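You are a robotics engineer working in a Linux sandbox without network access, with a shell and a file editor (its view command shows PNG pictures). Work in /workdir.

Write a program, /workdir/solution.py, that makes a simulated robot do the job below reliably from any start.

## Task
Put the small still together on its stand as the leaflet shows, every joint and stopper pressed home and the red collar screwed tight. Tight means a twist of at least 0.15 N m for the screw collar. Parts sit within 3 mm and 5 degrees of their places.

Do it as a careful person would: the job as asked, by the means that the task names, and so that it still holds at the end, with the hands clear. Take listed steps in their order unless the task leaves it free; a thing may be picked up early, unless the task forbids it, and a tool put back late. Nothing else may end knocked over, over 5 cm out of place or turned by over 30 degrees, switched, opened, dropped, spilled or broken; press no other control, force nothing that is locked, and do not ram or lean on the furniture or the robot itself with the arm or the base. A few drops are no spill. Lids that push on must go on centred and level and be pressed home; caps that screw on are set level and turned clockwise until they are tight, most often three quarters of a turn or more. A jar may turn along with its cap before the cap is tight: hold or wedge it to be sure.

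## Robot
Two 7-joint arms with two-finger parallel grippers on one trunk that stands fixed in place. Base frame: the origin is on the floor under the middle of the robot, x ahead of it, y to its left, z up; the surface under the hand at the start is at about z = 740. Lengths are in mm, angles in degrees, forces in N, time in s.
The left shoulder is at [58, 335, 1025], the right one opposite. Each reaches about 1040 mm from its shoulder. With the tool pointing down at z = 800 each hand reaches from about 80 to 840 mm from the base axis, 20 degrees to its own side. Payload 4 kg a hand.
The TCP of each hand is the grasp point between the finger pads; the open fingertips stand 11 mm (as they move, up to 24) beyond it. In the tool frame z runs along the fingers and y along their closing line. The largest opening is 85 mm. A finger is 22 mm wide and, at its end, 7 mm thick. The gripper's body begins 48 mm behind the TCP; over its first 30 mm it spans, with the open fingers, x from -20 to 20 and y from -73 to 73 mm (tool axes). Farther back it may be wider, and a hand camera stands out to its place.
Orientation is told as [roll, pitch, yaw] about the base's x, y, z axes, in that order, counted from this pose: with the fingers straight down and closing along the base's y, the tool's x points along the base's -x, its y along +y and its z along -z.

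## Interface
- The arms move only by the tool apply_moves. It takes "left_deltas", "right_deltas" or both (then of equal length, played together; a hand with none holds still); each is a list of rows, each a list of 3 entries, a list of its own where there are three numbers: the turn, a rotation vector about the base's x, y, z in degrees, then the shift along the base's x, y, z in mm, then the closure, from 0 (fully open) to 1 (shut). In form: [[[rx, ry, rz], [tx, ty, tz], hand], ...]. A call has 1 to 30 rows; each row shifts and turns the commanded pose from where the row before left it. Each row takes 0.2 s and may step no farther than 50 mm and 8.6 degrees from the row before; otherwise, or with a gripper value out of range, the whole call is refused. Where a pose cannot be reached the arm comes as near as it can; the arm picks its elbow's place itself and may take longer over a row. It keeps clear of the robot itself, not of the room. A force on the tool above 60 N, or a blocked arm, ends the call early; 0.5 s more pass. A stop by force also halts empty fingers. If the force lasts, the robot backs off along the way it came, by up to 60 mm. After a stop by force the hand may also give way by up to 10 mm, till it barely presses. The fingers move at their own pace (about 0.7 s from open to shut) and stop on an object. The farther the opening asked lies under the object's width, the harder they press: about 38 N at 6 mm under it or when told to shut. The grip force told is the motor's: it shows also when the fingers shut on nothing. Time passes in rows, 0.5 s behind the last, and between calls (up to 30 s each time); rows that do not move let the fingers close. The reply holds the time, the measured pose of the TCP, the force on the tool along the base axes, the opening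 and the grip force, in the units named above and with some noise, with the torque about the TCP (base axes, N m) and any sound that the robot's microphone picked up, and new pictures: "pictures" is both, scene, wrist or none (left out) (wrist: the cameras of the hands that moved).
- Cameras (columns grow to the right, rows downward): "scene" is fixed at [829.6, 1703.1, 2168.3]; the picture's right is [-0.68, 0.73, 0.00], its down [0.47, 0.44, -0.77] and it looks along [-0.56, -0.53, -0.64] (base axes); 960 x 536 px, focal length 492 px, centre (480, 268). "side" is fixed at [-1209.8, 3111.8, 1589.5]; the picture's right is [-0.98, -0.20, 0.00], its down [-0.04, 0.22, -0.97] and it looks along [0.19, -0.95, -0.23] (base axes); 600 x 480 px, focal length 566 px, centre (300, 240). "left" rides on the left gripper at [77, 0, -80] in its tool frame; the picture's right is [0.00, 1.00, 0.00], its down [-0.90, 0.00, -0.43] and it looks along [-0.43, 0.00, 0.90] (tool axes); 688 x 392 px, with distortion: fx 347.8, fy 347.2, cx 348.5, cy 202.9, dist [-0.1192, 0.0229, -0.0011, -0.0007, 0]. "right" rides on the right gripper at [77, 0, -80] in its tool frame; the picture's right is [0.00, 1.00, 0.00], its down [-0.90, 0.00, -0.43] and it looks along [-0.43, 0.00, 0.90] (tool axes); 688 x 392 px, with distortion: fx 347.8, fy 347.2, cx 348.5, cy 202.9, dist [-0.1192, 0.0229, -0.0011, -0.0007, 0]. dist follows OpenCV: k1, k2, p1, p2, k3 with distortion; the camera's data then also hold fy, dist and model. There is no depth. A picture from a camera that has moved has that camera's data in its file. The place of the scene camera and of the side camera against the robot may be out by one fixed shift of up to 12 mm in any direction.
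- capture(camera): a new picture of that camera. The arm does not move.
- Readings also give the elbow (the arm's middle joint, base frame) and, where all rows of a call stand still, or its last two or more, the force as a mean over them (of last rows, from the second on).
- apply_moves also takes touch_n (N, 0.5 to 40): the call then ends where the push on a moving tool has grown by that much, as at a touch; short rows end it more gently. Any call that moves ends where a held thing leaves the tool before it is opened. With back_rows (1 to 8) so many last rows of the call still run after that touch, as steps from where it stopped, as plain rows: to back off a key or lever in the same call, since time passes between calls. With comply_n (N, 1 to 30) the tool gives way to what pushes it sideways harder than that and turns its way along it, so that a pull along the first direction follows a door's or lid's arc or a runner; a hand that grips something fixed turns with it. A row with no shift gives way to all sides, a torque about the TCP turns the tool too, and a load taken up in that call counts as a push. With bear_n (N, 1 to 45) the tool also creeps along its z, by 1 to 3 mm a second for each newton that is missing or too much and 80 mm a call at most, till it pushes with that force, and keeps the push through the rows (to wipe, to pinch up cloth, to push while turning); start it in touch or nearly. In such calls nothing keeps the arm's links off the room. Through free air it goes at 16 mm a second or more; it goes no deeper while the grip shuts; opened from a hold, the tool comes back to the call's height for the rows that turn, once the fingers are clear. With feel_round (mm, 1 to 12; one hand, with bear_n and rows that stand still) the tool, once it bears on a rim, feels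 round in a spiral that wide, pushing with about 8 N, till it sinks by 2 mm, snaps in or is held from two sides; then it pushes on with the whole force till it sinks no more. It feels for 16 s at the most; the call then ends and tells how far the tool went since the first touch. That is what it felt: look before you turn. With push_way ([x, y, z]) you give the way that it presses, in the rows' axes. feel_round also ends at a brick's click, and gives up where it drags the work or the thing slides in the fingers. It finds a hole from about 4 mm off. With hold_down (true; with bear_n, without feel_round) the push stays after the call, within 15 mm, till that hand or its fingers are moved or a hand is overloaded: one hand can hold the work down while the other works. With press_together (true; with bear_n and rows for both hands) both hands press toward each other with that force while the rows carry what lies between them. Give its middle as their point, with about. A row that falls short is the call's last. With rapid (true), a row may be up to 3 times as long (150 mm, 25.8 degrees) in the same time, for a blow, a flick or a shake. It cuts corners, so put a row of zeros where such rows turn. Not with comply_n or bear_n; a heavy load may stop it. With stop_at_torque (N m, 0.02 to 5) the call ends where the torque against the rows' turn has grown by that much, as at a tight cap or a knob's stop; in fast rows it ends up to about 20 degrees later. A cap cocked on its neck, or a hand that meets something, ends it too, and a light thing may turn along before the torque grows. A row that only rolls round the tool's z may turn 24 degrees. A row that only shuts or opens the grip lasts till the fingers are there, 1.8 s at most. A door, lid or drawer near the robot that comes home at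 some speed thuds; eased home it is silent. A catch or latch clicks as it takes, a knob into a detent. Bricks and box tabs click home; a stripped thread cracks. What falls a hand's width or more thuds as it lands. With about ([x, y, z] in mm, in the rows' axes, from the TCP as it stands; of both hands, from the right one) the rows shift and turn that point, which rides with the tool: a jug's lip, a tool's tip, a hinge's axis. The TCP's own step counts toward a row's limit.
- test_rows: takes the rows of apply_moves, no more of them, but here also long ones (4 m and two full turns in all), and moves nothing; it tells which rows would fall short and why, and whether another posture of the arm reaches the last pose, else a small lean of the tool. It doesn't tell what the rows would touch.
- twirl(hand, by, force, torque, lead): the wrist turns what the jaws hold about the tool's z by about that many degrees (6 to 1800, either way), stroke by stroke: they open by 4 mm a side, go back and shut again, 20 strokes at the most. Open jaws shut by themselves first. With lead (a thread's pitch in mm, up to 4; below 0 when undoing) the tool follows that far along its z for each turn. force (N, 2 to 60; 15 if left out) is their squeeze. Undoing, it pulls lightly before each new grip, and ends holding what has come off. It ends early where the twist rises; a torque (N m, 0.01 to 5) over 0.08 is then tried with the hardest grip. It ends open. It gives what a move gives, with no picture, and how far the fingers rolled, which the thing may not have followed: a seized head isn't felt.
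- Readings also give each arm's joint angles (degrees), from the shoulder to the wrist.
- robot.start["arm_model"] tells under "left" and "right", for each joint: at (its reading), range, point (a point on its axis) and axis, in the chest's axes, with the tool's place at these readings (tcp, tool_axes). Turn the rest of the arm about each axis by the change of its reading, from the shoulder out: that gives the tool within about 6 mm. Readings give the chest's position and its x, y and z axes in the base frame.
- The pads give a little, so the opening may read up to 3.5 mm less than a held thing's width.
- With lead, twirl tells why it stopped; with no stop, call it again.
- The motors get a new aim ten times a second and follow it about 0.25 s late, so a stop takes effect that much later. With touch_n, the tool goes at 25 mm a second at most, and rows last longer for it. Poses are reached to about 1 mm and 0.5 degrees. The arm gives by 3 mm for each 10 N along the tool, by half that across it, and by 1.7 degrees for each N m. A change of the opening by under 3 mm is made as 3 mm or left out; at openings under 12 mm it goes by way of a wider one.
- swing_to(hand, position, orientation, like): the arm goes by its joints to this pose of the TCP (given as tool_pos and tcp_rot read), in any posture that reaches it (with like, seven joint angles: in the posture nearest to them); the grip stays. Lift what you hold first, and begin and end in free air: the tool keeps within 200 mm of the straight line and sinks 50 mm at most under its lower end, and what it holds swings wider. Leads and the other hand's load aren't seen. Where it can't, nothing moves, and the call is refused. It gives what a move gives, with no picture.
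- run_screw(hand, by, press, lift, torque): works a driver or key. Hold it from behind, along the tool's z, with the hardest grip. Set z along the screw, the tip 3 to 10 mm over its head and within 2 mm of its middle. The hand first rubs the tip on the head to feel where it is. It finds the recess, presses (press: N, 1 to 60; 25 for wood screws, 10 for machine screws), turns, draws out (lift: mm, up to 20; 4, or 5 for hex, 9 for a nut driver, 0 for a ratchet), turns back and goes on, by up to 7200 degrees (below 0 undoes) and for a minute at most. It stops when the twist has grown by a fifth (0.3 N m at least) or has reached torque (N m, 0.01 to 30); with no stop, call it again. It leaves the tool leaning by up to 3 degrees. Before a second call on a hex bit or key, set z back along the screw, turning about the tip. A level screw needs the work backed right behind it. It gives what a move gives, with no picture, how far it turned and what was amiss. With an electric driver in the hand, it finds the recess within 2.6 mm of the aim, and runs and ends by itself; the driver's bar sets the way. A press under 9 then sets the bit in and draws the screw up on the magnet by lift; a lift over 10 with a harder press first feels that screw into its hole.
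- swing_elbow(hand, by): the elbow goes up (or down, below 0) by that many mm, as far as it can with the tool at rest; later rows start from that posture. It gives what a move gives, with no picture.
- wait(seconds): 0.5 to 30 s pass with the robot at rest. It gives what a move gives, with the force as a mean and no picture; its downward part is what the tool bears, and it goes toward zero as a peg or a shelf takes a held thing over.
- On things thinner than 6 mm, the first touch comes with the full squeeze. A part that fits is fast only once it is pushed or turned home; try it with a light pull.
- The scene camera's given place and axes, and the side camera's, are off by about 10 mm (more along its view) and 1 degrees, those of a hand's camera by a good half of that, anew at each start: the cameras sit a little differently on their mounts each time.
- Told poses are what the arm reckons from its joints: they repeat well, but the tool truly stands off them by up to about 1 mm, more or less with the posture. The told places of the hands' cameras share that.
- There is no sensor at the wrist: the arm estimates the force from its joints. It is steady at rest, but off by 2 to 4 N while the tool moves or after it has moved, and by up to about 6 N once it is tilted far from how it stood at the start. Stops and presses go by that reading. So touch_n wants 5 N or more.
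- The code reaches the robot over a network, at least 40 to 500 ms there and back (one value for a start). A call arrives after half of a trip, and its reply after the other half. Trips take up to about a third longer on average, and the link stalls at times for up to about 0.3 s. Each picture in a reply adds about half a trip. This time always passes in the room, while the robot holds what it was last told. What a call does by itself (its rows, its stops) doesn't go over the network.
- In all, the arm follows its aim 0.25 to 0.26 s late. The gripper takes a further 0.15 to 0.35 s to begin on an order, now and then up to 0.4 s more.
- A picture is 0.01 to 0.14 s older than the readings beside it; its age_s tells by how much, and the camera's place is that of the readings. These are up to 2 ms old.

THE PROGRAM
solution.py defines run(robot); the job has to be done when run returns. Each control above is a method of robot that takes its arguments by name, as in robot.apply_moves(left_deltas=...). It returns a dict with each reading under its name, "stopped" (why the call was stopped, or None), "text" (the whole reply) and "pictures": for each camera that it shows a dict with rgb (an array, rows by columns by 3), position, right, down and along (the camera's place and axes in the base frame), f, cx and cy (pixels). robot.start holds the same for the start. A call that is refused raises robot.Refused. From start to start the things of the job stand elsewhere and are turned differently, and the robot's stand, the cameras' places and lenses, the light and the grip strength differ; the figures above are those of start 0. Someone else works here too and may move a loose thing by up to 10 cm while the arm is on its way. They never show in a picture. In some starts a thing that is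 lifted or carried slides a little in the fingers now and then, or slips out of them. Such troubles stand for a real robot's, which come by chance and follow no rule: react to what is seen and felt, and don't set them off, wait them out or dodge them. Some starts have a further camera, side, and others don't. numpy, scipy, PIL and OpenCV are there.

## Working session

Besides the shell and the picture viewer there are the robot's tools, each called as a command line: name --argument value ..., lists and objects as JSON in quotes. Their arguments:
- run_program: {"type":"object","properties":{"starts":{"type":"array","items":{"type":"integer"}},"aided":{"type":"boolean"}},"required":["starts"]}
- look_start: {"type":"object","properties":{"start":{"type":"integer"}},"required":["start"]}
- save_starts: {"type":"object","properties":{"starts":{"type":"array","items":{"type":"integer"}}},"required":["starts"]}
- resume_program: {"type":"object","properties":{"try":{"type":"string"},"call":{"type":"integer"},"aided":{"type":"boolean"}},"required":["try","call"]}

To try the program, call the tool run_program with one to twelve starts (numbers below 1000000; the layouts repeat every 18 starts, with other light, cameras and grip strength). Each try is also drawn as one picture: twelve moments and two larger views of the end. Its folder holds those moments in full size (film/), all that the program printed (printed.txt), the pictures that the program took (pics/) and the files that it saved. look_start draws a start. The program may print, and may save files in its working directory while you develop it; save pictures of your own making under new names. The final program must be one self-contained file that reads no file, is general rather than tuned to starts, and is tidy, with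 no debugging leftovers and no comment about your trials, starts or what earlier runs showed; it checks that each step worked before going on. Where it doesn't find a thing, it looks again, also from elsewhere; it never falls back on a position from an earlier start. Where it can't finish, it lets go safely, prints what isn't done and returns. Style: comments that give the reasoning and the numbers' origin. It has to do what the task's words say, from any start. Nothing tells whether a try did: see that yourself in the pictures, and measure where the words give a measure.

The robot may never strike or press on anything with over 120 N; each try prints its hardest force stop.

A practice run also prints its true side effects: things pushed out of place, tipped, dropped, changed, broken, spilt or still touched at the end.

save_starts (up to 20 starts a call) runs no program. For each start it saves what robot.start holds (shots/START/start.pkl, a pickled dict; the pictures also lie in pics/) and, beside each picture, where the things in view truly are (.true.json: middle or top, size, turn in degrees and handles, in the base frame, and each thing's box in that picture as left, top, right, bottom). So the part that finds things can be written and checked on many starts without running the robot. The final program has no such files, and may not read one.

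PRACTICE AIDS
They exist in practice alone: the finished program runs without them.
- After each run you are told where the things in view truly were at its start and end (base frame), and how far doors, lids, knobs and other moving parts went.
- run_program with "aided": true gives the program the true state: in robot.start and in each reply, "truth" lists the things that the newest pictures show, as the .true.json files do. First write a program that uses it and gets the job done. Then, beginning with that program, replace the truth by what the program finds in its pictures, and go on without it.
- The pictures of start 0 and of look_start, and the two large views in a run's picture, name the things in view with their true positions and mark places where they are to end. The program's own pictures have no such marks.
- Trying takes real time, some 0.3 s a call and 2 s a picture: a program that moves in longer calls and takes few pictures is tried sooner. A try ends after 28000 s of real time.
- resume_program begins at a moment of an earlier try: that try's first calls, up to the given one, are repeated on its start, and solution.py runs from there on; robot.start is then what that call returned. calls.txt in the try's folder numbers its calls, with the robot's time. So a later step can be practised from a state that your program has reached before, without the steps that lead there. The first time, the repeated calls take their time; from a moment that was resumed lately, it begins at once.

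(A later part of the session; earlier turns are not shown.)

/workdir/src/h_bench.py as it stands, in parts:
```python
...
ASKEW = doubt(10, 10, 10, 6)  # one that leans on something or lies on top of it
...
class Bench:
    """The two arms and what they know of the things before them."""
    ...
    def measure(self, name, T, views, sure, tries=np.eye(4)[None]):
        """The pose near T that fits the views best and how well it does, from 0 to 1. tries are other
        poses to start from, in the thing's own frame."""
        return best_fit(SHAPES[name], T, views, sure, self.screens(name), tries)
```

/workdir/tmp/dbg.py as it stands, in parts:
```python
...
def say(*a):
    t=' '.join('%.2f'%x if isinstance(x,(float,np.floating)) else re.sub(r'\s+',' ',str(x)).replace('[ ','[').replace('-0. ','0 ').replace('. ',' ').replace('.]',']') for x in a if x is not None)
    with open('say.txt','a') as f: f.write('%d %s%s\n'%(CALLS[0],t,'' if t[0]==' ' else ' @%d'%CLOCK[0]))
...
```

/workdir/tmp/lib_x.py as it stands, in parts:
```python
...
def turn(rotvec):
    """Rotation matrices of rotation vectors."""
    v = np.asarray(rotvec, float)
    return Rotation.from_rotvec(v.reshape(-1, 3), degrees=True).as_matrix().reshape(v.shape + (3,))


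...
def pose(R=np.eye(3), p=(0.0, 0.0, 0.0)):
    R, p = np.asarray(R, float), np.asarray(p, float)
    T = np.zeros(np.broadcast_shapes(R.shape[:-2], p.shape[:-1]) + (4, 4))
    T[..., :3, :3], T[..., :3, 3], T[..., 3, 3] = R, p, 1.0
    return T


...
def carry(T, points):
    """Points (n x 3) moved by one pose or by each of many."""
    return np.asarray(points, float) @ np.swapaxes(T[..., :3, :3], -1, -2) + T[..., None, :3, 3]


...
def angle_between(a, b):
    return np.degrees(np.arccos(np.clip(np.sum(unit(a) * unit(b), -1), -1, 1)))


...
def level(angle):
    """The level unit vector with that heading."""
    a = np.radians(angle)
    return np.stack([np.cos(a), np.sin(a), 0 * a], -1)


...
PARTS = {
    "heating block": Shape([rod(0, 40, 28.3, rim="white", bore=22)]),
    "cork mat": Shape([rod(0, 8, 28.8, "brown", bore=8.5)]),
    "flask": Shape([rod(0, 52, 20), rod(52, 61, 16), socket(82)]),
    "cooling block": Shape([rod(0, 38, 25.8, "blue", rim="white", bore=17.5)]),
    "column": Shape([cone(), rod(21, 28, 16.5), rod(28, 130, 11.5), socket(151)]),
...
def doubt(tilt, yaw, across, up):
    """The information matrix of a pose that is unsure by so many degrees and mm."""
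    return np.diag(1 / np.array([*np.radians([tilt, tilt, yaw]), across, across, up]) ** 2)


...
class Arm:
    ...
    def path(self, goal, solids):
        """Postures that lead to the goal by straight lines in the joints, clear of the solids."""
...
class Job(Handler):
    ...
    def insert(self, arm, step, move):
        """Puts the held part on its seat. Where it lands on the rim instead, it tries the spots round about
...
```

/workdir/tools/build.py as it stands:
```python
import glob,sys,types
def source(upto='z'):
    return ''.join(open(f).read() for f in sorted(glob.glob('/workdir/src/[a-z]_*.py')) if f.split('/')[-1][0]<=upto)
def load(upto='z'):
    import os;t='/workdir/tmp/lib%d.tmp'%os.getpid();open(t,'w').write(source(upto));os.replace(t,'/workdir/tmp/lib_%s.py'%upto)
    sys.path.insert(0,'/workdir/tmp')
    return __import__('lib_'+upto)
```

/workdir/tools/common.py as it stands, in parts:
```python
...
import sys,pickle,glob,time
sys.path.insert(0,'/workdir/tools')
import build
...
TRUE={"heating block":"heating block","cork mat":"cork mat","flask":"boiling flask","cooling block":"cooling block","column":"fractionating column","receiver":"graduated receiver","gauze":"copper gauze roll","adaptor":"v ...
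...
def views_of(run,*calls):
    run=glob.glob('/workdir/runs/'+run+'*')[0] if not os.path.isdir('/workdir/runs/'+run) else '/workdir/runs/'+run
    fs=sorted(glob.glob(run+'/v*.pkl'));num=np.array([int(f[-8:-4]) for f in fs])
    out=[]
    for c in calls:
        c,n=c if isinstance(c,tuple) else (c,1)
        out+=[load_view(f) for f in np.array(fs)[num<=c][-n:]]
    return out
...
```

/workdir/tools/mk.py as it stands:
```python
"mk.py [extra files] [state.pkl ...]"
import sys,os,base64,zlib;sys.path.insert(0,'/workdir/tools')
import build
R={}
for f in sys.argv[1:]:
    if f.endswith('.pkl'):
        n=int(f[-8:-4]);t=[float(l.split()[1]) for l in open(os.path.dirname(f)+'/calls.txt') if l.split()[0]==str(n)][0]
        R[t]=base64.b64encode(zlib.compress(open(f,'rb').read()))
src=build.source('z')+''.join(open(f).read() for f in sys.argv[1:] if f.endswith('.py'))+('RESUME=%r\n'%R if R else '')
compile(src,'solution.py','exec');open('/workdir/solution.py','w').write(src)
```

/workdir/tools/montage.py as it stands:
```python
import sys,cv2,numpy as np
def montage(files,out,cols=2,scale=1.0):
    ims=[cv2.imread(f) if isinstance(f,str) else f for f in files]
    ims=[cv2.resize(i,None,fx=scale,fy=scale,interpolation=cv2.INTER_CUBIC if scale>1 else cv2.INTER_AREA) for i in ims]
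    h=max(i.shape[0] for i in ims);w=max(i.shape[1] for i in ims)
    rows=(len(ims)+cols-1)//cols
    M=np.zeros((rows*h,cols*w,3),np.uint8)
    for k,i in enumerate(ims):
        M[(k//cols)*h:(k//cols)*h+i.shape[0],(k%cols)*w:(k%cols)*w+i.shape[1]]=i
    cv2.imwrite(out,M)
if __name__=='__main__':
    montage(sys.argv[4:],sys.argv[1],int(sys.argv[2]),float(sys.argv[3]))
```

```bash
cd /workdir && grep -n "after" runs/016_start37/say.txt runs/016_start43/say.txt runs/016_start51/say.txt | tail -40; cat > tmp/t5.py <<'E'
import sys;sys.path.insert(0,'/workdir/tools')
from common import *
def test(run,call,n=2):
    V=views_of(run,(call,n));d=V[-1].d
    b=Bench.__new__(Bench);b.places=d['places'];b.fitted=d['fitted'];b.arms=[]
    name='bush';T=b.places[name];shape=PARTS[name]
    high, sure = pose(p=np.outer(np.arange(0, 6, 5.0), Z)), doubt(1.5, 3, 2, 2)
    a=b.measure(name,T,V,sure,high)
    tilts = np.degrees(np.arange(3.0, 10, 3) / np.linalg.norm(shape.hull - shape.middle, axis=1).max())
    R = turn(np.multiply.outer(tilts, level(np.arange(0, 360, 45.0)))).reshape(-1, 3, 3)
    c=b.measure(name,T,V,ASKEW,pose(R,5.5*Z-3*R[:,:,2]))
    t=d['truth'][TRUE[name]]
    print(run,call,[v.d['side'] for v in V],'true',t['tilt'],'up %.2f %.0f'%(a[1],angle_between(a[0][:3,2],Z)),'cocked %.2f %.0f'%(c[1],angle_between(c[0][:3,2],Z)),carry(c[0],[shape.middle])[0]-t['centre'])
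import re
for f in sorted(glob.glob('/workdir/runs/01[56]_start*/say.txt')):
    L=open(f).read().split('\n');on=False;k=0
    for l in L:
        if re.match(r'\d+ bush',l): on=True;k=0
        if re.match(r'\d+ stopper',l): on=False
        if on and ' after' in l:
            k+=1
            if k==2:
                try: test(f.split('/')[-2],int(l.split()[0]))
                except Exception as e: print(f,repr(e))
E
timeout 500 python tmp/t5.py
```

```text
runs/016_start37/say.txt:147:628  after 0.14 [-1 -1.1 -0.1] 0.61 err[-3.2 8.3 0.4] t5
runs/016_start37/say.txt:148:646  after 0.10 [1.6 0.1 0.9] 0.34 err[-0.3 9.2 1.4] t5
runs/016_start37/say.txt:179:764  after 0.52 [0 -3.8 -0.9] 0.69 err[-1.5 -2.2 -3.1] t0
runs/016_start37/say.txt:182:765  after 0.53 [-0.6 -4 -0.8] 1.14 err[-1.6 -2.2 -3.4] t0
runs/016_start37/say.txt:185:766  after 0.49 [0.2 -2.1 0.1] 0.42 err[-1.7 -0.8 -1.8] t0
runs/016_start37/say.txt:210:855  after 0.42 [1.5 -1.2 -0.4] 0.10 err[-0.4 3 -1.9] t35
runs/016_start37/say.txt:211:868  after 0.24 [-0.1 -0.8 0.5] 0.39 err[-1.9 3.5 -1 ] t35
runs/016_start37/say.txt:246:1014  after 0.73 [2.7 -2.7 6.4] 0.22 err[0.8 -0.5 -1.3] t0
runs/016_start37/say.txt:247:1029  after 0.79 [1.3 -2.9 7.6] 0.50 err[-0.5 -0.7 -0.1] t0
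runs/016_start37/say.txt:268:1108  after 0.59 [1.4 -4.4 4.8] 2.17 err[-1.2 0.7 4 ] t1
runs/016_start37/say.txt:269:1124  after 0.48 [2.6 -5.3 3.9] 3.05 err[-0.7 0.3 3.2] t1
runs/016_start43/say.txt:17:86  after 0.76 [0.2 -0.2 -1.5] 1.15 err[0.9 0 -1.5] t0
runs/016_start43/say.txt:26:116  after 0.69 [-0.3 0.6 -0.3] 1.46 err[0.5 0.6 -0.3] t0
runs/016_start43/say.txt:35:154  after 0.60 [-0.6 0 2.5] 1.83 err[0.6 0.6 2.5] t0
runs/016_start43/say.txt:44:189  after 0.72 [-0.4 -0.3 0.6] 0.08 err[0.4 -0.4 0.6] t0
runs/016_start43/say.txt:63:267  after 0.68 [0 -0.1 2.8] 1.61 err[1 -0.7 2.7] t0
runs/016_start43/say.txt:72:300  after 0.30 [6.4 1.1 -0.1] 1.20 err[4.7 1.4 -0.6] t0
runs/016_start43/say.txt:73:313  after 0.72 [2 -1.9 -0.4] 0.32 err[0.8 -1 -0.9] t0
runs/016_start43/say.txt:83:353  after 0.73 [0.4 -1 8.9] 2.15 err[0.6 -1.9 3.2] t1
runs/016_start43/say.txt:84:367  after 0.58 [-1.7 -0.5 6.1] 1.30 err[-0.9 -1 0.9] t1
runs/016_start43/say.txt:105:484  after 0.79 [0.6 -1.7 -1.3] 0.92 err[0.3 -0.3 -0.8] t0
runs/016_start43/say.txt:178:775  after 0.58 [-0.6 -2.5 -0.3] 0.40 err[1.2 0.4 -1.9] t38
runs/016_start43/say.txt:201:860  after 0.75 [-0.7 -2.6 11.1] 0.31 err[0.1 -0.7 3.4] t1
runs/016_start43/say.txt:202:872  after 0.79 [-0.6 -2.2 8 ] 0.66 err[0.2 -0.4 0.3] t1
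runs/016_start43/say.txt:224:949  after 0.58 [-0.5 -5.7 5.5] 3.42 err[1.1 0.2 2.7] t1
runs/016_start43/say.txt:225:964  after 0.57 [-0.3 -2.1 4.8] 0.43 err[0.6 0.5 2.1] t1
runs/016_start51/say.txt:16:85  after 0.59 [-0.6 -1.2 -0.6] 0.55 err[-0.4 -0.6 -0.6] t0
runs/016_start51/say.txt:26:122  after 0.76 [-0.1 -1.3 -0.2] 1.38 err[0.1 -0.8 -0.2] t0
runs/016_start51/say.txt:35:156  after 0.75 [-1 -0.5 3.8] 0.95 err[-0.2 -0.9 3.8] t0
runs/016_start51/say.txt:44:189  after 0.81 [0.1 -1.2 0.8] 0.24 err[0.3 -0.7 0.8] t0
runs/016_start51/say.txt:63:261  after 0.70 [-0.2 -0.5 2.3] 1.59 err[0.6 0.2 2.3] t0
runs/016_start51/say.txt:72:292  after 0.29 [5.5 1.8 4.9] 1.25 err[4.8 1.8 4.4] t0
runs/016_start51/say.txt:73:305  after 0.64 [-0.6 -0.1 -1.6] 0.18 err[-0.4 -0.4 -2.1] t0
runs/016_start51/say.txt:107:473  after 0.68 [0.6 -0.2 -0.7] 0.40 err[-0.1 0.3 -0.2] t0
runs/016_start51/say.txt:152:652  after 0.61 [-0.8 -0.6 0.8] 1.09 err[-0.1 -1 0.4] t0
runs/016_start51/say.txt:182:770  after 0.48 [0.8 -0.1 1.4] 1.01 err[1 3.3 -1.1] t51
runs/016_start51/say.txt:205:863  after 0.69 [-0.2 -3 10 ] 0.68 err[0.1 0.6 2.3] t1
runs/016_start51/say.txt:206:881  after 0.76 [-0.3 -3.5 7.9] 0.67 err[-0.1 -0.1 0.2] t1
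runs/016_start51/say.txt:227:957  after 0.74 [-0.5 -3.5 5.1] 0.42 err[0 -0.1 4.4] t1
runs/016_start51/say.txt:228:970  after 0.57 [1 -5.2 3.5] 2.13 err[0 -0.2 2.7] t1
016_start37 868 ['left', 'left'] true 35 up 0.23 1 cocked 0.69 33 [-1.16  0.07  0.47]
016_start41 713 ['left', 'left'] true 1 up 0.59 0 cocked 0.66 5 [ 1.01  1.35 -0.35]
016_start52 790 ['left', 'left'] true 46 up 0.29 1 cocked 0.70 37 [0.01 1.46 2.2 ]
```

```bash
cd /workdir && python tools/mk.py tmp/dbg.py && cp -r src tmp/src_017
```

```text
(no output)
```

run_program --starts '[54,55,56,57,58,60,61,62,63,65,69,70]' --aided true

```text
start 54: the program ran to its end; ended at 2428 s after 1063 calls; force stops 0; side effects: none; picture: runs/017_start54/film.png
truly, at the start (base frame, mm): heating block middle [491.0, 261.0, 760.0], turned -62.0 degrees; boiling flask middle [394.0, 89.0, 781.0], turned -167.0 degrees; copper gauze roll middle [655.0, 357.0, 788.0], turned -90.0 degrees; lagging sleeve middle [445.0, 387.0, 772.0], turned -128.0 degrees; cork mat middle [464.0, -322.0, 744.0], turned 90.0 degrees; cooling block middle [649.0, 62.0, 759.0], turned -50.0 degrees; graduated receiver middle [448.0, -227.0, 774.0], turned -18.0 degrees; sealing bush middle [637.0, -264.0, 773.0], turned -95.0 degrees; stem thermometer middle [628.0, -364.0, 796.0], turned -95.0 degrees; fractionating column middle [607.0, 212.0, 755.0], turned -85.0 degrees; vent adaptor middle [498.0, -10.0, 770.0], turned 8.0 degrees; coil condenser middle [524.0, -451.0, 753.0], turned -36.0 degrees; drying tube middle [757.0, -388.0, 751.0], turned -37.0 degrees; vent plug middle [694.0, -84.0, 749.0], turned -67.0 degrees; still bridge middle [756.0, 270.0, 752.0], turned 11.0 degrees; screw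 collar middle [633.0, -314.0, 777.0], turned -95.0 degrees
truly, at the end (base frame, mm): heating block middle [545.0, 72.0, 782.0], turned -62.0 degrees; boiling flask middle [545.0, 72.0, 817.0], turned -167.0 degrees; lagging sleeve middle [546.0, 70.0, 897.0], turned -124.0 degrees; cork mat middle [545.0, -48.0, 766.0], turned 90.0 degrees; cooling block middle [545.0, -48.0, 789.0], turned -49.0 degrees; graduated receiver middle [545.0, -48.0, 818.0], turned -17.0 degrees; stem thermometer middle [544.0, 70.0, 1055.0], turned -95.0 degrees; fractionating column middle [545.0, 71.0, 913.0], turned 71.0 degrees; vent adaptor middle [546.0, -70.0, 861.0], turned -88.0 degrees; coil condenser middle [552.0, -49.0, 926.0], turned -87.0 degrees; drying tube middle [547.0, -94.0, 907.0], turned -80.0 degrees; vent plug middle [547.0, -95.0, 943.0], turned -114.0 degrees; still bridge middle [545.0, 10.0, 1000.0], turned -90.0 degrees; screw collar middle [545.0, 70.0, 1041.0], turned 149.0 degrees; joint stopper middle [545.0, -50.0, 1017.0], turned 148.0 degrees
Stopped, since the still wasn't seen to stand true. Not done: .
cpu 139 calls 1063 fitted 17

start 55: the program ran to its end; ended at 2062 s after 898 calls; force stops 0; side effects: none; picture: runs/017_start55/film.png
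truly, at the start (base frame, mm): heating block middle [613.0, 579.0, 760.0], turned -149.0 degrees; boiling flask middle [480.0, 345.0, 781.0], turned 82.0 degrees; copper gauze roll middle [681.0, 293.0, 788.0], turned -92.0 degrees; lagging sleeve middle [465.0, 196.0, 772.0], turned -40.0 degrees; cork mat middle [520.0, -166.0, 744.0], turned -37.0 degrees; cooling block middle [505.0, -28.0, 759.0], turned 15.0 degrees; graduated receiver middle [703.0, -63.0, 774.0], turned -144.0 degrees; sealing bush middle [629.0, -227.0, 773.0], turned -92.0 degrees; stem thermometer middle [626.0, -327.0, 796.0], turned -92.0 degrees; fractionating column middle [806.0, 400.0, 755.0], turned -77.0 degrees; vent adaptor middle [756.0, -171.0, 751.0], turned -137.0 degrees; coil condenser middle [657.0, -456.0, 753.0], turned -118.0 degrees; drying tube middle [526.0, -372.0, 751.0], turned 16.0 degrees; vent plug middle [533.0, -190.0, 757.0], turned -109.0 degrees; still bridge middle [465.0, 497.0, 752.0], turned 16.0 degrees; screw collar middle [627.0, -277.0, 777.0], turned -92.0 degrees
truly, at the end (base frame, mm): heating block middle [595.0, 122.0, 782.0], turned -149.0 degrees; boiling flask middle [688.0, 48.0, 771.0], turned 80.0 degrees; copper gauze roll middle [773.0, 22.0, 800.0], turned -97.0 degrees; lagging sleeve middle [761.0, 26.0, 795.0], turned -22.0 degrees; cork mat middle [595.0, 2.0, 766.0], turned -34.0 degrees; cooling block middle [658.0, 13.0, 785.0], turned 78.0 degrees; graduated receiver middle [682.0, -4.0, 781.0], turned -124.0 degrees; stem thermometer middle [626.0, -327.0, 796.0], turned -92.0 degrees; fractionating column middle [775.0, 22.0, 802.0], turned 83.0 degrees; vent adaptor middle [705.0, -45.0, 767.0], turned -129.0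 degrees; coil condenser middle [770.0, -65.0, 764.0], turned -129.0 degrees; still bridge middle [848.0, -56.0, 803.0], turned -97.0 degrees; screw collar middle [627.0, -277.0, 777.0], turned -92.0 degrees; joint stopper middle [518.0, 85.0, 751.0], turned 169.0 degrees
Stopped, since no way was found to take the bush. Not done: bush, stopper, collar, thermometer.
cpu 210 calls 898 fitted 13

start 56: the program ran to its end; ended at 627 s after 283 calls; force stops 0; side effects: none; picture: runs/017_start56/film.png
truly, at the start (base frame, mm): heating block middle [354.0, 195.0, 760.0], turned 7.0 degrees; boiling flask middle [722.0, 237.0, 781.0], turned -114.0 degrees; copper gauze roll middle [625.0, 314.0, 788.0], turned -85.0 degrees; lagging sleeve middle [492.0, 446.0, 772.0], turned 140.0 degrees; cork mat middle [415.0, -121.0, 744.0], turned 146.0 degrees; cooling block middle [439.0, -2.0, 759.0], turned 50.0 degrees; graduated receiver middle [834.0, -290.0, 774.0], turned 176.0 degrees; sealing bush middle [632.0, -274.0, 773.0], turned -93.0 degrees; stem thermometer middle [627.0, -374.0, 796.0], turned -93.0 degrees; fractionating column middle [542.0, 324.0, 755.0], turned 81.0 degrees; vent adaptor middle [652.0, -73.0, 751.0], turned 145.0 degrees; coil condenser middle [386.0, -281.0, 753.0], turned -104.0 degrees; drying tube middle [562.0, -389.0, 751.0], turned -71.0 degrees; vent plug middle [612.0, 30.0, 749.0], turned -17.0 degrees; still bridge middle [332.0, 314.0, 752.0], turned -169.0 degrees; screw collar middle [630.0, -324.0, 777.0], turned -93.0 degrees
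truly, at the end (base frame, mm): heating block middle [555.0, 84.0, 788.0], turned 6.0 degrees; boiling flask middle [722.0, 237.0, 781.0], turned -114.0 degrees; copper gauze roll middle [625.0, 314.0, 788.0], turned -85.0 degrees; lagging sleeve middle [492.0, 446.0, 772.0], turned 140.0 degrees; cork mat middle [415.0, -121.0, 744.0], turned 146.0 degrees; cooling block middle [439.0, -2.0, 759.0], turned 50.0 degrees; graduated receiver middle [834.0, -290.0, 774.0], turned 176.0 degrees; sealing bush middle [632.0, -274.0, 773.0], turned -93.0 degrees; stem thermometer middle [627.0, -374.0, 796.0], turned -93.0 degrees; fractionating column middle [542.0, 324.0, 755.0], turned 81.0 degrees; vent adaptor middle [652.0, -73.0, 751.0], turned 145.0 degrees; coil condenser middle [386.0, -281.0, 753.0], turned -104.0 degrees; drying tube middle [562.0, -389.0, 751.0], turned -71.0 degrees; still bridge middle [332.0, 314.0, 752.0], turned -169.0 degrees; screw collar middle [630.0, -324.0, 777.0], turned -93.0 degrees; joint stopper middle [730.0, 60.0, 751.0], turned 136.0 degrees
Stopped, since the heating block wasn't found. Not done: heating block, cork mat, flask, cooling block, column, receiver, gauze, adaptor, sleeve, condenser, drying tube, bridge, plug, bush, stopper, collar, thermometer.
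cpu 81 calls 283 fitted 0

start 57: the program ran to its end; ended at 1655 s after 801 calls; force stops 0; side effects: none; picture: runs/017_start57/film.png
truly, at the start (base frame, mm): heating block middle [458.0, 127.0, 760.0], turned 80.0 degrees; boiling flask middle [488.0, 244.0, 781.0], turned 95.0 degrees; copper gauze roll middle [655.0, 257.0, 788.0], turned -90.0 degrees; lagging sleeve middle [583.0, 105.0, 772.0], turned -85.0 degrees; cork mat middle [782.0, -580.0, 744.0], turned 11.0 degrees; cooling block middle [449.0, -508.0, 759.0], turned -69.0 degrees; graduated receiver middle [573.0, -423.0, 774.0], turned -127.0 degrees; sealing bush middle [650.0, -376.0, 773.0], turned -94.0 degrees; stem thermometer middle [643.0, -476.0, 796.0], turned -94.0 degrees; fractionating column middle [712.0, 420.0, 755.0], turned -23.0 degrees; vent adaptor middle [618.0, -578.0, 751.0], turned 65.0 degrees; coil condenser middle [384.0, -161.0, 753.0], turned 100.0 degrees; drying tube middle [614.0, -155.0, 751.0], turned -112.0 degrees; vent plug middle [581.0, -329.0, 749.0], turned -66.0 degrees; still bridge middle [802.0, 232.0, 752.0], turned -107.0 degrees; screw collar middle [646.0, -426.0, 777.0], turned -94.0 degrees
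truly, at the end (base frame, mm): heating block middle [545.0, -28.0, 782.0], turned 80.0 degrees; boiling flask middle [545.0, -28.0, 817.0], turned 94.0 degrees; copper gauze roll middle [545.0, -30.0, 910.0], turned -81.0 degrees; lagging sleeve middle [545.0, -30.0, 897.0], turned -85.0 degrees; cooling block middle [545.0, -148.0, 789.0], turned -64.0 degrees; graduated receiver middle [545.0, -149.0, 818.0], turned -35.0 degrees; sealing bush middle [637.0, -377.0, 772.0], turned -87.0 degrees; stem thermometer middle [643.0, -476.0, 796.0], turned -94.0 degrees; fractionating column middle [545.0, -29.0, 913.0], turned 104.0 degrees; vent adaptor middle [545.0, -170.0, 861.0], turned -90.0 degrees; coil condenser middle [552.0, -149.0, 926.0], turned -84.0 degrees; still bridge middle [545.0, -90.0, 1000.0], turned -90.0 degrees; screw collar middle [458.0, -460.0, 751.0], turned -95.0 degrees
Stopped, since no way was found to take the bush. Not done: bush, stopper, collar, thermometer.
cpu 150 calls 801 fitted 13

start 58: the program ran to its end; ended at 2709 s after 1138 calls; force stops 0; side effects: none; picture: runs/017_start58/film.png
truly, at the start (base frame, mm): heating block middle [387.0, 31.0, 760.0], turned -123.0 degrees; boiling flask middle [465.0, 537.0, 781.0], turned -180.0 degrees; copper gauze roll middle [677.0, 380.0, 788.0], turned -92.0 degrees; lagging sleeve middle [678.0, 571.0, 772.0], turned 132.0 degrees; cork mat middle [486.0, -349.0, 744.0], turned 73.0 degrees; cooling block middle [695.0, 11.0, 759.0], turned 13.0 degrees; graduated receiver middle [687.0, -419.0, 774.0], turned -130.0 degrees; sealing bush middle [627.0, -206.0, 773.0], turned -92.0 degrees; stem thermometer middle [624.0, -306.0, 796.0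], turned -92.0 degrees; fractionating column middle [526.0, 459.0, 755.0], turned -177.0 degrees; vent adaptor middle [668.0, 118.0, 751.0], turned -137.0 degrees; coil condenser middle [733.0, -194.0, 794.0], turned 133.0 degrees; drying tube middle [531.0, -216.0, 751.0], turned 4.0 degrees; vent plug middle [617.0, 41.0, 749.0], turned 137.0 degrees; still bridge middle [409.0, 164.0, 752.0], turned 167.0 degrees; screw collar middle [625.0, -256.0, 777.0], turned -92.0 degrees
truly, at the end (base frame, mm): heating block middle [545.0, 122.0, 782.0], turned -122.0 degrees; boiling flask middle [545.0, 122.0, 817.0], turned -178.0 degrees; copper gauze roll middle [544.0, 122.0, 910.0], turned -82.0 degrees; lagging sleeve middle [545.0, 120.0, 897.0], turned 133.0 degrees; cork mat middle [545.0, 2.0, 766.0], turned 75.0 degrees; cooling block middle [545.0, 2.0, 789.0], turned 13.0 degrees; graduated receiver middle [545.0, 2.0, 818.0], turned -143.0 degrees; stem thermometer middle [544.0, 120.0, 1055.0], turned -93.0 degrees; fractionating column middle [545.0, 121.0, 913.0], turned 78.0 degrees; vent adaptor middle [545.0, -20.0, 861.0], turned -90.0 degrees; coil condenser middle [552.0, 1.0, 926.0], turned -88.0 degrees; drying tube middle [545.0, -44.0, 907.0], turned -112.0 degrees; vent plug middle [545.0, -44.0, 943.0], turned -96.0 degrees; still bridge middle [545.0, 60.0, 1000.0], turned -90.0 degrees; screw collar middle [545.0, 120.0, 1041.0], turned -159.0 degrees; joint stopper middle [544.0, 0.0, 1017.0], turned -171.0 degrees
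Stopped, since the still wasn't seen to stand true. Not done: .
cpu 199 calls 1135 fitted 17

start 60: the program ran to its end; ended at 2210 s after 1034 calls; force stops 0; side effects: none; picture: runs/017_start60/film.png
truly, at the start (base frame, mm): heating block middle [435.0, 56.0, 760.0], turned -132.0 degrees; boiling flask middle [513.0, 307.0, 781.0], turned 18.0 degrees; copper gauze roll middle [700.0, 372.0, 788.0], turned -80.0 degrees; lagging sleeve middle [806.0, 398.0, 772.0], turned 159.0 degrees; cork mat middle [519.0, -190.0, 744.0], turned 59.0 degrees; cooling block middle [433.0, -52.0, 759.0], turned -12.0 degrees; graduated receiver middle [478.0, -416.0, 774.0], turned 100.0 degrees; sealing bush middle [681.0, -199.0, 773.0], turned -84.0 degrees; stem thermometer middle [691.0, -298.0, 796.0], turned -84.0 degrees; fractionating column middle [649.0, 220.0, 755.0], turned -57.0 degrees; vent adaptor middle [633.0, -439.0, 751.0], turned -138.0 degrees; coil condenser middle [462.0, -274.0, 753.0], turned 143.0 degrees; drying tube middle [460.0, -176.0, 751.0], turned 39.0 degrees; vent plug middle [659.0, 3.0, 749.0], turned -165.0 degrees; still bridge middle [430.0, 189.0, 752.0], turned 148.0 degrees; screw collar middle [686.0, -248.0, 777.0], turned -84.0 degrees
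truly, at the end (base frame, mm): heating block middle [595.0, 122.0, 782.0], turned -132.0 degrees; boiling flask middle [595.0, 121.0, 817.0], turned 19.0 degrees; lagging sleeve middle [596.0, 119.0, 897.0], turned 161.0 degrees; cork mat middle [595.0, 2.0, 766.0], turned 60.0 degrees; cooling block middle [595.0, 2.0, 789.0], turned -8.0 degrees; graduated receiver middle [595.0, 2.0, 818.0], turned 175.0 degrees; stem thermometer middle [595.0, 119.0, 1055.0], turned -86.0 degrees; fractionating column middle [595.0, 120.0, 913.0], turned 107.0 degrees; vent adaptor middle [596.0, -20.0, 861.0], turned -89.0 degrees; coil condenser middle [603.0, 0.0, 926.0], turned -88.0 degrees; drying tube middle [596.0, -45.0, 907.0], turned -106.0 degrees; vent plug middle [597.0, -45.0, 943.0], turned -117.0 degrees; still bridge middle [596.0, 59.0, 1000.0], turned -89.0 degrees; screw collar middle [595.0, 119.0, 1041.0], turned -101.0 degrees; joint stopper middle [597.0, -1.0, 1017.0], turned -165.0 degrees
Stopped, since the still wasn't seen to stand true. Not done: .
cpu 142 calls 1033 fitted 17

start 61: the program ran to its end; ended at 2495 s after 1048 calls; force stops 0; side effects: none; picture: runs/017_start61/film.png
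truly, at the start (base frame, mm): heating block middle [739.0, 147.0, 760.0], turned 57.0 degrees; boiling flask middle [568.0, 512.0, 781.0], turned 12.0 degrees; copper gauze roll middle [747.0, 432.0, 788.0], turned -98.0 degrees; lagging sleeve middle [517.0, 146.0, 772.0], turned -7.0 degrees; cork mat middle [412.0, -215.0, 744.0], turned 58.0 degrees; cooling block middle [439.0, -377.0, 759.0], turned -12.0 degrees; graduated receiver middle [582.0, -161.0, 774.0], turned 36.0 degrees; sealing bush middle [672.0, -248.0, 773.0], turned -93.0 degrees; stem thermometer middle [667.0, -348.0, 796.0], turned -93.0 degrees; fractionating column middle [597.0, 350.0, 755.0], turned -138.0 degrees; vent adaptor middle [514.0, -79.0, 751.0], turned 85.0 degrees; coil condenser middle [881.0, -243.0, 753.0], turned -124.0 degrees; drying tube middle [499.0, -349.0, 751.0], turned 45.0 degrees; vent plug middle [512.0, -10.0, 749.0], turned -19.0 degrees; still bridge middle [727.0, -3.0, 752.0], turned -105.0 degrees; screw collar middle [670.0, -298.0, 777.0], turned -93.0 degrees
truly, at the end (base frame, mm): heating block middle [595.0, 122.0, 782.0], turned 57.0 degrees; boiling flask middle [595.0, 122.0, 817.0], turned 12.0 degrees; lagging sleeve middle [596.0, 121.0, 897.0], turned -9.0 degrees; cork mat middle [595.0, 3.0, 766.0], turned 60.0 degrees; cooling block middle [595.0, 3.0, 789.0], turned -11.0 degrees; graduated receiver middle [595.0, 2.0, 818.0], turned 127.0 degrees; stem thermometer middle [595.0, 120.0, 1055.0], turned -93.0 degrees; fractionating column middle [595.0, 121.0, 913.0], turned 91.0 degrees; vent adaptor middle [595.0, -20.0, 861.0], turned -89.0 degrees; coil condenser middle [602.0, 1.0, 926.0], turned -90.0 degrees; drying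 tube middle [595.0, -44.0, 907.0], turned -106.0 degrees; vent plug middle [595.0, -44.0, 943.0], turned -100.0 degrees; still bridge middle [595.0, 60.0, 1000.0], turned -90.0 degrees; screw collar middle [595.0, 120.0, 1041.0], turned -103.0 degrees; joint stopper middle [594.0, 0.0, 1017.0], turned -94.0 degrees
Stopped, since the still wasn't seen to stand true. Not done: .
cpu 166 calls 1045 fitted 17

start 62: the program ran to its end; ended at 2239 s after 1079 calls; force stops 0; side effects: none; picture: runs/017_start62/film.png
truly, at the start (base frame, mm): heating block middle [460.0, -107.0, 760.0], turned -153.0 degrees; boiling flask middle [732.0, 297.0, 781.0], turned -15.0 degrees; copper gauze roll middle [630.0, 375.0, 788.0], turned -89.0 degrees; lagging sleeve middle [499.0, 426.0, 772.0], turned -96.0 degrees; cork mat middle [405.0, -276.0, 744.0], turned -23.0 degrees; cooling block middle [823.0, -440.0, 759.0], turned -80.0 degrees; graduated receiver middle [672.0, -451.0, 774.0], turned -113.0 degrees; sealing bush middle [602.0, -277.0, 773.0], turned -90.0 degrees; stem thermometer middle [602.0, -377.0, 796.0], turned -90.0 degrees; fractionating column middle [803.0, 355.0, 755.0], turned -92.0 degrees; vent adaptor middle [510.0, -448.0, 751.0], turned -107.0 degrees; coil condenser middle [555.0, -197.0, 794.0], turned 80.0 degrees; drying tube middle [625.0, -91.0, 751.0], turned -115.0 degrees; vent plug middle [402.0, -297.0, 757.0], turned 79.0 degrees; still bridge middle [455.0, 137.0, 752.0], turned -120.0 degrees; screw collar middle [602.0, -327.0, 777.0], turned -90.0 degrees
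truly, at the end (base frame, mm): heating block middle [545.0, 72.0, 782.0], turned -152.0 degrees; boiling flask middle [545.0, 72.0, 817.0], turned -15.0 degrees; copper gauze roll middle [545.0, 71.0, 910.0], turned -87.0 degrees; lagging sleeve middle [546.0, 71.0, 897.0], turned -96.0 degrees; cork mat middle [545.0, -48.0, 766.0], turned -18.0 degrees; cooling block middle [545.0, -48.0, 789.0], turned -77.0 degrees; graduated receiver middle [545.0, -48.0, 818.0], turned -5.0 degrees; stem thermometer middle [546.0, 70.0, 1055.0], turned -92.0 degrees; fractionating column middle [545.0, 71.0, 913.0], turned 75.0 degrees; vent adaptor middle [546.0, -70.0, 861.0], turned -89.0 degrees; coil condenser middle [552.0, -49.0, 926.0], turned -89.0 degrees; drying tube middle [546.0, -94.0, 907.0], turned -103.0 degrees; vent plug middle [546.0, -94.0, 943.0], turned -116.0 degrees; still bridge middle [545.0, 10.0, 1000.0], turned -90.0 degrees; screw collar middle [546.0, 70.0, 1041.0], turned -167.0 degrees; joint stopper middle [545.0, -50.0, 1017.0], turned -102.0 degrees
Stopped, since the still wasn't seen to stand true. Not done: .
cpu 140 calls 1074 fitted 17

start 63: the program ran to its end; ended at 1982 s after 946 calls; force stops 0; side effects: none; picture: runs/017_start63/film.png
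truly, at the start (base frame, mm): heating block middle [469.0, 146.0, 760.0], turned -39.0 degrees; boiling flask middle [554.0, 156.0, 781.0], turned 75.0 degrees; copper gauze roll middle [725.0, 324.0, 788.0], turned -94.0 degrees; lagging sleeve middle [668.0, 466.0, 772.0], turned -169.0 degrees; cork mat middle [545.0, -301.0, 744.0], turned 98.0 degrees; cooling block middle [451.0, -47.0, 759.0], turned 42.0 degrees; graduated receiver middle [430.0, -290.0, 774.0], turned -69.0 degrees; sealing bush middle [669.0, -332.0, 773.0], turned -90.0 degrees; stem thermometer middle [669.0, -432.0, 796.0], turned -90.0 degrees; fractionating column middle [426.0, 328.0, 755.0], turned 8.0 degrees; vent adaptor middle [647.0, -149.0, 770.0], turned -125.0 degrees; coil condenser middle [764.0, -131.0, 753.0], turned 6.0 degrees; drying tube middle [496.0, -297.0, 751.0], turned -111.0 degrees; vent plug middle [509.0, -15.0, 749.0], turned -101.0 degrees; still bridge middle [718.0, 63.0, 752.0], turned 1.0 degrees; screw collar middle [669.0, -382.0, 777.0], turned -90.0 degrees
truly, at the end (base frame, mm): heating block middle [595.0, 22.0, 782.0], turned -39.0 degrees; boiling flask middle [595.0, 22.0, 817.0], turned 74.0 degrees; lagging sleeve middle [596.0, 21.0, 897.0], turned -168.0 degrees; cork mat middle [595.0, -98.0, 766.0], turned 98.0 degrees; cooling block middle [595.0, -98.0, 789.0], turned 42.0 degrees; graduated receiver middle [595.0, -98.0, 818.0], turned -69.0 degrees; stem thermometer middle [595.0, 21.0, 1055.0], turned -90.0 degrees; fractionating column middle [595.0, 22.0, 913.0], turned -165.0 degrees; vent adaptor middle [595.0, -119.0, 861.0], turned -90.0 degrees; coil condenser middle [602.0, -98.0, 926.0], turned -88.0 degrees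; drying tube middle [594.0, -143.0, 907.0], turned -101.0 degrees; vent plug middle [594.0, -144.0, 943.0], turned 51.0 degrees; still bridge middle [595.0, -39.0, 1000.0], turned -91.0 degrees; screw collar middle [596.0, 21.0, 1041.0], turned -171.0 degrees; joint stopper middle [594.0, -99.0, 1017.0], turned -109.0 degrees
The still is built.
cpu 177 calls 946 fitted 17

start 65: the program ran to its end; ended at 2508 s after 1093 calls; force stops 0; side effects: none; picture: runs/017_start65/film.png
truly, at the start (base frame, mm): heating block middle [502.0, -45.0, 760.0], turned 27.0 degrees; boiling flask middle [502.0, 88.0, 781.0], turned -63.0 degrees; copper gauze roll middle [718.0, 286.0, 788.0], turned -88.0 degrees; lagging sleeve middle [488.0, 333.0, 772.0], turned -40.0 degrees; cork mat middle [379.0, -83.0, 744.0], turned -172.0 degrees; cooling block middle [512.0, -273.0, 759.0], turned 178.0 degrees; graduated receiver middle [589.0, -416.0, 774.0], turned 66.0 degrees; sealing bush middle [693.0, -342.0, 773.0], turned -85.0 degrees; stem thermometer middle [701.0, -442.0, 796.0], turned -85.0 degrees; fractionating column middle [766.0, 438.0, 755.0], turned -17.0 degrees; vent adaptor middle [745.0, -66.0, 751.0], turned -105.0 degrees; coil condenser middle [686.0, -176.0, 753.0], turned -62.0 degrees; drying tube middle [768.0, -163.0, 751.0], turned 130.0 degrees; vent plug middle [661.0, -398.0, 749.0], turned 178.0 degrees; still bridge middle [594.0, 278.0, 752.0], turned 89.0 degrees; screw collar middle [697.0, -392.0, 777.0], turned -85.0 degrees
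truly, at the end (base frame, mm): heating block middle [595.0, 22.0, 782.0], turned 26.0 degrees; boiling flask middle [595.0, 23.0, 817.0], turned -64.0 degrees; lagging sleeve middle [595.0, 22.0, 897.0], turned -40.0 degrees; cork mat middle [595.0, -98.0, 766.0], turned -170.0 degrees; cooling block middle [595.0, -98.0, 789.0], turned -179.0 degrees; graduated receiver middle [595.0, -98.0, 818.0], turned 158.0 degrees; stem thermometer middle [595.0, 21.0, 1055.0], turned -84.0 degrees; fractionating column middle [595.0, 22.0, 913.0], turned 179.0 degrees; vent adaptor middle [596.0, -120.0, 861.0], turned -89.0 degrees; coil condenser middle [602.0, -99.0, 926.0], turned -89.0 degrees; drying tube middle [596.0, -144.0, 907.0], turned -139.0 degrees; vent plug middle [596.0, -144.0, 943.0], turned -138.0 degrees; still bridge middle [595.0, -39.0, 1000.0], turned -90.0 degrees; screw collar middle [595.0, 21.0, 1041.0], turned -160.0 degrees; joint stopper middle [595.0, -99.0, 1017.0], turned -166.0 degrees
Stopped, since the still wasn't seen to stand true. Not done: .
cpu 141 calls 1093 fitted 17

start 69: the program ran to its end; ended at 2103 s after 1042 calls; force stops 0; side effects: none; picture: runs/017_start69/film.png
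truly, at the start (base frame, mm): heating block middle [405.0, 356.0, 760.0], turned 74.0 degrees; boiling flask middle [733.0, 7.0, 781.0], turned 82.0 degrees; copper gauze roll middle [705.0, 307.0, 788.0], turned -90.0 degrees; lagging sleeve middle [791.0, 211.0, 772.0], turned -176.0 degrees; cork mat middle [416.0, -111.0, 744.0], turned -118.0 degrees; cooling block middle [439.0, -509.0, 759.0], turned 57.0 degrees; graduated receiver middle [696.0, -147.0, 774.0], turned -121.0 degrees; sealing bush middle [664.0, -319.0, 773.0], turned -92.0 degrees; stem thermometer middle [660.0, -418.0, 796.0], turned -92.0 degrees; fractionating column middle [531.0, 123.0, 755.0], turned -170.0 degrees; vent adaptor middle [436.0, -361.0, 751.0], turned -75.0 degrees; coil condenser middle [771.0, -83.0, 753.0], turned -57.0 degrees; drying tube middle [559.0, -245.0, 751.0], turned -168.0 degrees; vent plug middle [792.0, -317.0, 749.0], turned 172.0 degrees; still bridge middle [538.0, 288.0, 752.0], turned 166.0 degrees; screw collar middle [662.0, -368.0, 777.0], turned -92.0 degrees
truly, at the end (base frame, mm): heating block middle [595.0, 22.0, 782.0], turned 75.0 degrees; boiling flask middle [595.0, 22.0, 817.0], turned 83.0 degrees; copper gauze roll middle [597.0, 22.0, 910.0], turned -95.0 degrees; lagging sleeve middle [596.0, 22.0, 897.0], turned -177.0 degrees; cork mat middle [595.0, -98.0, 766.0], turned -118.0 degrees; cooling block middle [595.0, -98.0, 789.0], turned 61.0 degrees; graduated receiver middle [596.0, -99.0, 818.0], turned -43.0 degrees; stem thermometer middle [595.0, 20.0, 1055.0], turned -92.0 degrees; fractionating column middle [595.0, 21.0, 913.0], turned -75.0 degrees; vent adaptor middle [597.0, -120.0, 861.0], turned -87.0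 degrees; coil condenser middle [603.0, -99.0, 926.0], turned -87.0 degrees; drying tube middle [598.0, -144.0, 907.0], turned -103.0 degrees; vent plug middle [598.0, -145.0, 943.0], turned -114.0 degrees; still bridge middle [596.0, -40.0, 1000.0], turned -90.0 degrees; screw collar middle [595.0, 20.0, 1041.0], turned 162.0 degrees; joint stopper middle [596.0, -100.0, 1017.0], turned 142.0 degrees
Stopped, since the still wasn't seen to stand true. Not done: .
cpu 131 calls 1039 fitted 17

start 70: the program ran to its end; ended at 512 s after 253 calls; force stops 0; side effects: none; picture: runs/017_start70/film.png
truly, at the start (base frame, mm): heating block middle [383.0, 205.0, 760.0], turned -155.0 degrees; boiling flask middle [593.0, 389.0, 781.0], turned 94.0 degrees; copper gauze roll middle [735.0, 476.0, 788.0], turned -82.0 degrees; lagging sleeve middle [501.0, 236.0, 772.0], turned -28.0 degrees; cork mat middle [370.0, -82.0, 744.0], turned -179.0 degrees; cooling block middle [707.0, 43.0, 759.0], turned -111.0 degrees; graduated receiver middle [460.0, 62.0, 774.0], turned -171.0 degrees; sealing bush middle [670.0, -221.0, 773.0], turned -90.0 degrees; stem thermometer middle [671.0, -321.0, 796.0], turned -90.0 degrees; fractionating column middle [657.0, 263.0, 755.0], turned 114.0 degrees; vent adaptor middle [532.0, -283.0, 751.0], turned 127.0 degrees; coil condenser middle [803.0, -131.0, 765.0], turned 13.0 degrees; drying tube middle [809.0, -189.0, 751.0], turned -97.0 degrees; vent plug middle [662.0, -381.0, 749.0], turned 163.0 degrees; still bridge middle [717.0, 165.0, 752.0], turned 54.0 degrees; screw collar middle [670.0, -271.0, 777.0], turned -90.0 degrees
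truly, at the end (base frame, mm): heating block middle [595.0, 172.0, 782.0], turned -155.0 degrees; boiling flask middle [596.0, 172.0, 817.0], turned 94.0 degrees; copper gauze roll middle [735.0, 476.0, 788.0], turned -82.0 degrees; lagging sleeve middle [501.0, 236.0, 772.0], turned -28.0 degrees; cork mat middle [594.0, 52.0, 766.0], turned -179.0 degrees; cooling block middle [595.0, 52.0, 789.0], turned -111.0 degrees; graduated receiver middle [460.0, 62.0, 774.0], turned -171.0 degrees; sealing bush middle [670.0, -221.0, 773.0], turned -90.0 degrees; fractionating column middle [596.0, 172.0, 913.0], turned -120.0 degrees; vent adaptor middle [532.0, -283.0, 751.0], turned 127.0 degrees; coil condenser middle [803.0, -131.0, 765.0], turned 13.0 degrees; still bridge middle [717.0, 165.0, 752.0], turned 54.0 degrees; screw collar middle [670.0, -271.0, 777.0], turned -90.0 degrees; joint stopper middle [522.0, -136.0, 751.0], turned 88.0 degrees
Stopped, since no free way for the right arm. Not done: receiver, gauze, adaptor, sleeve, condenser, drying tube, bridge, plug, bush, stopper, collar, thermometer.
cpu 127 calls 253 fitted 5
```

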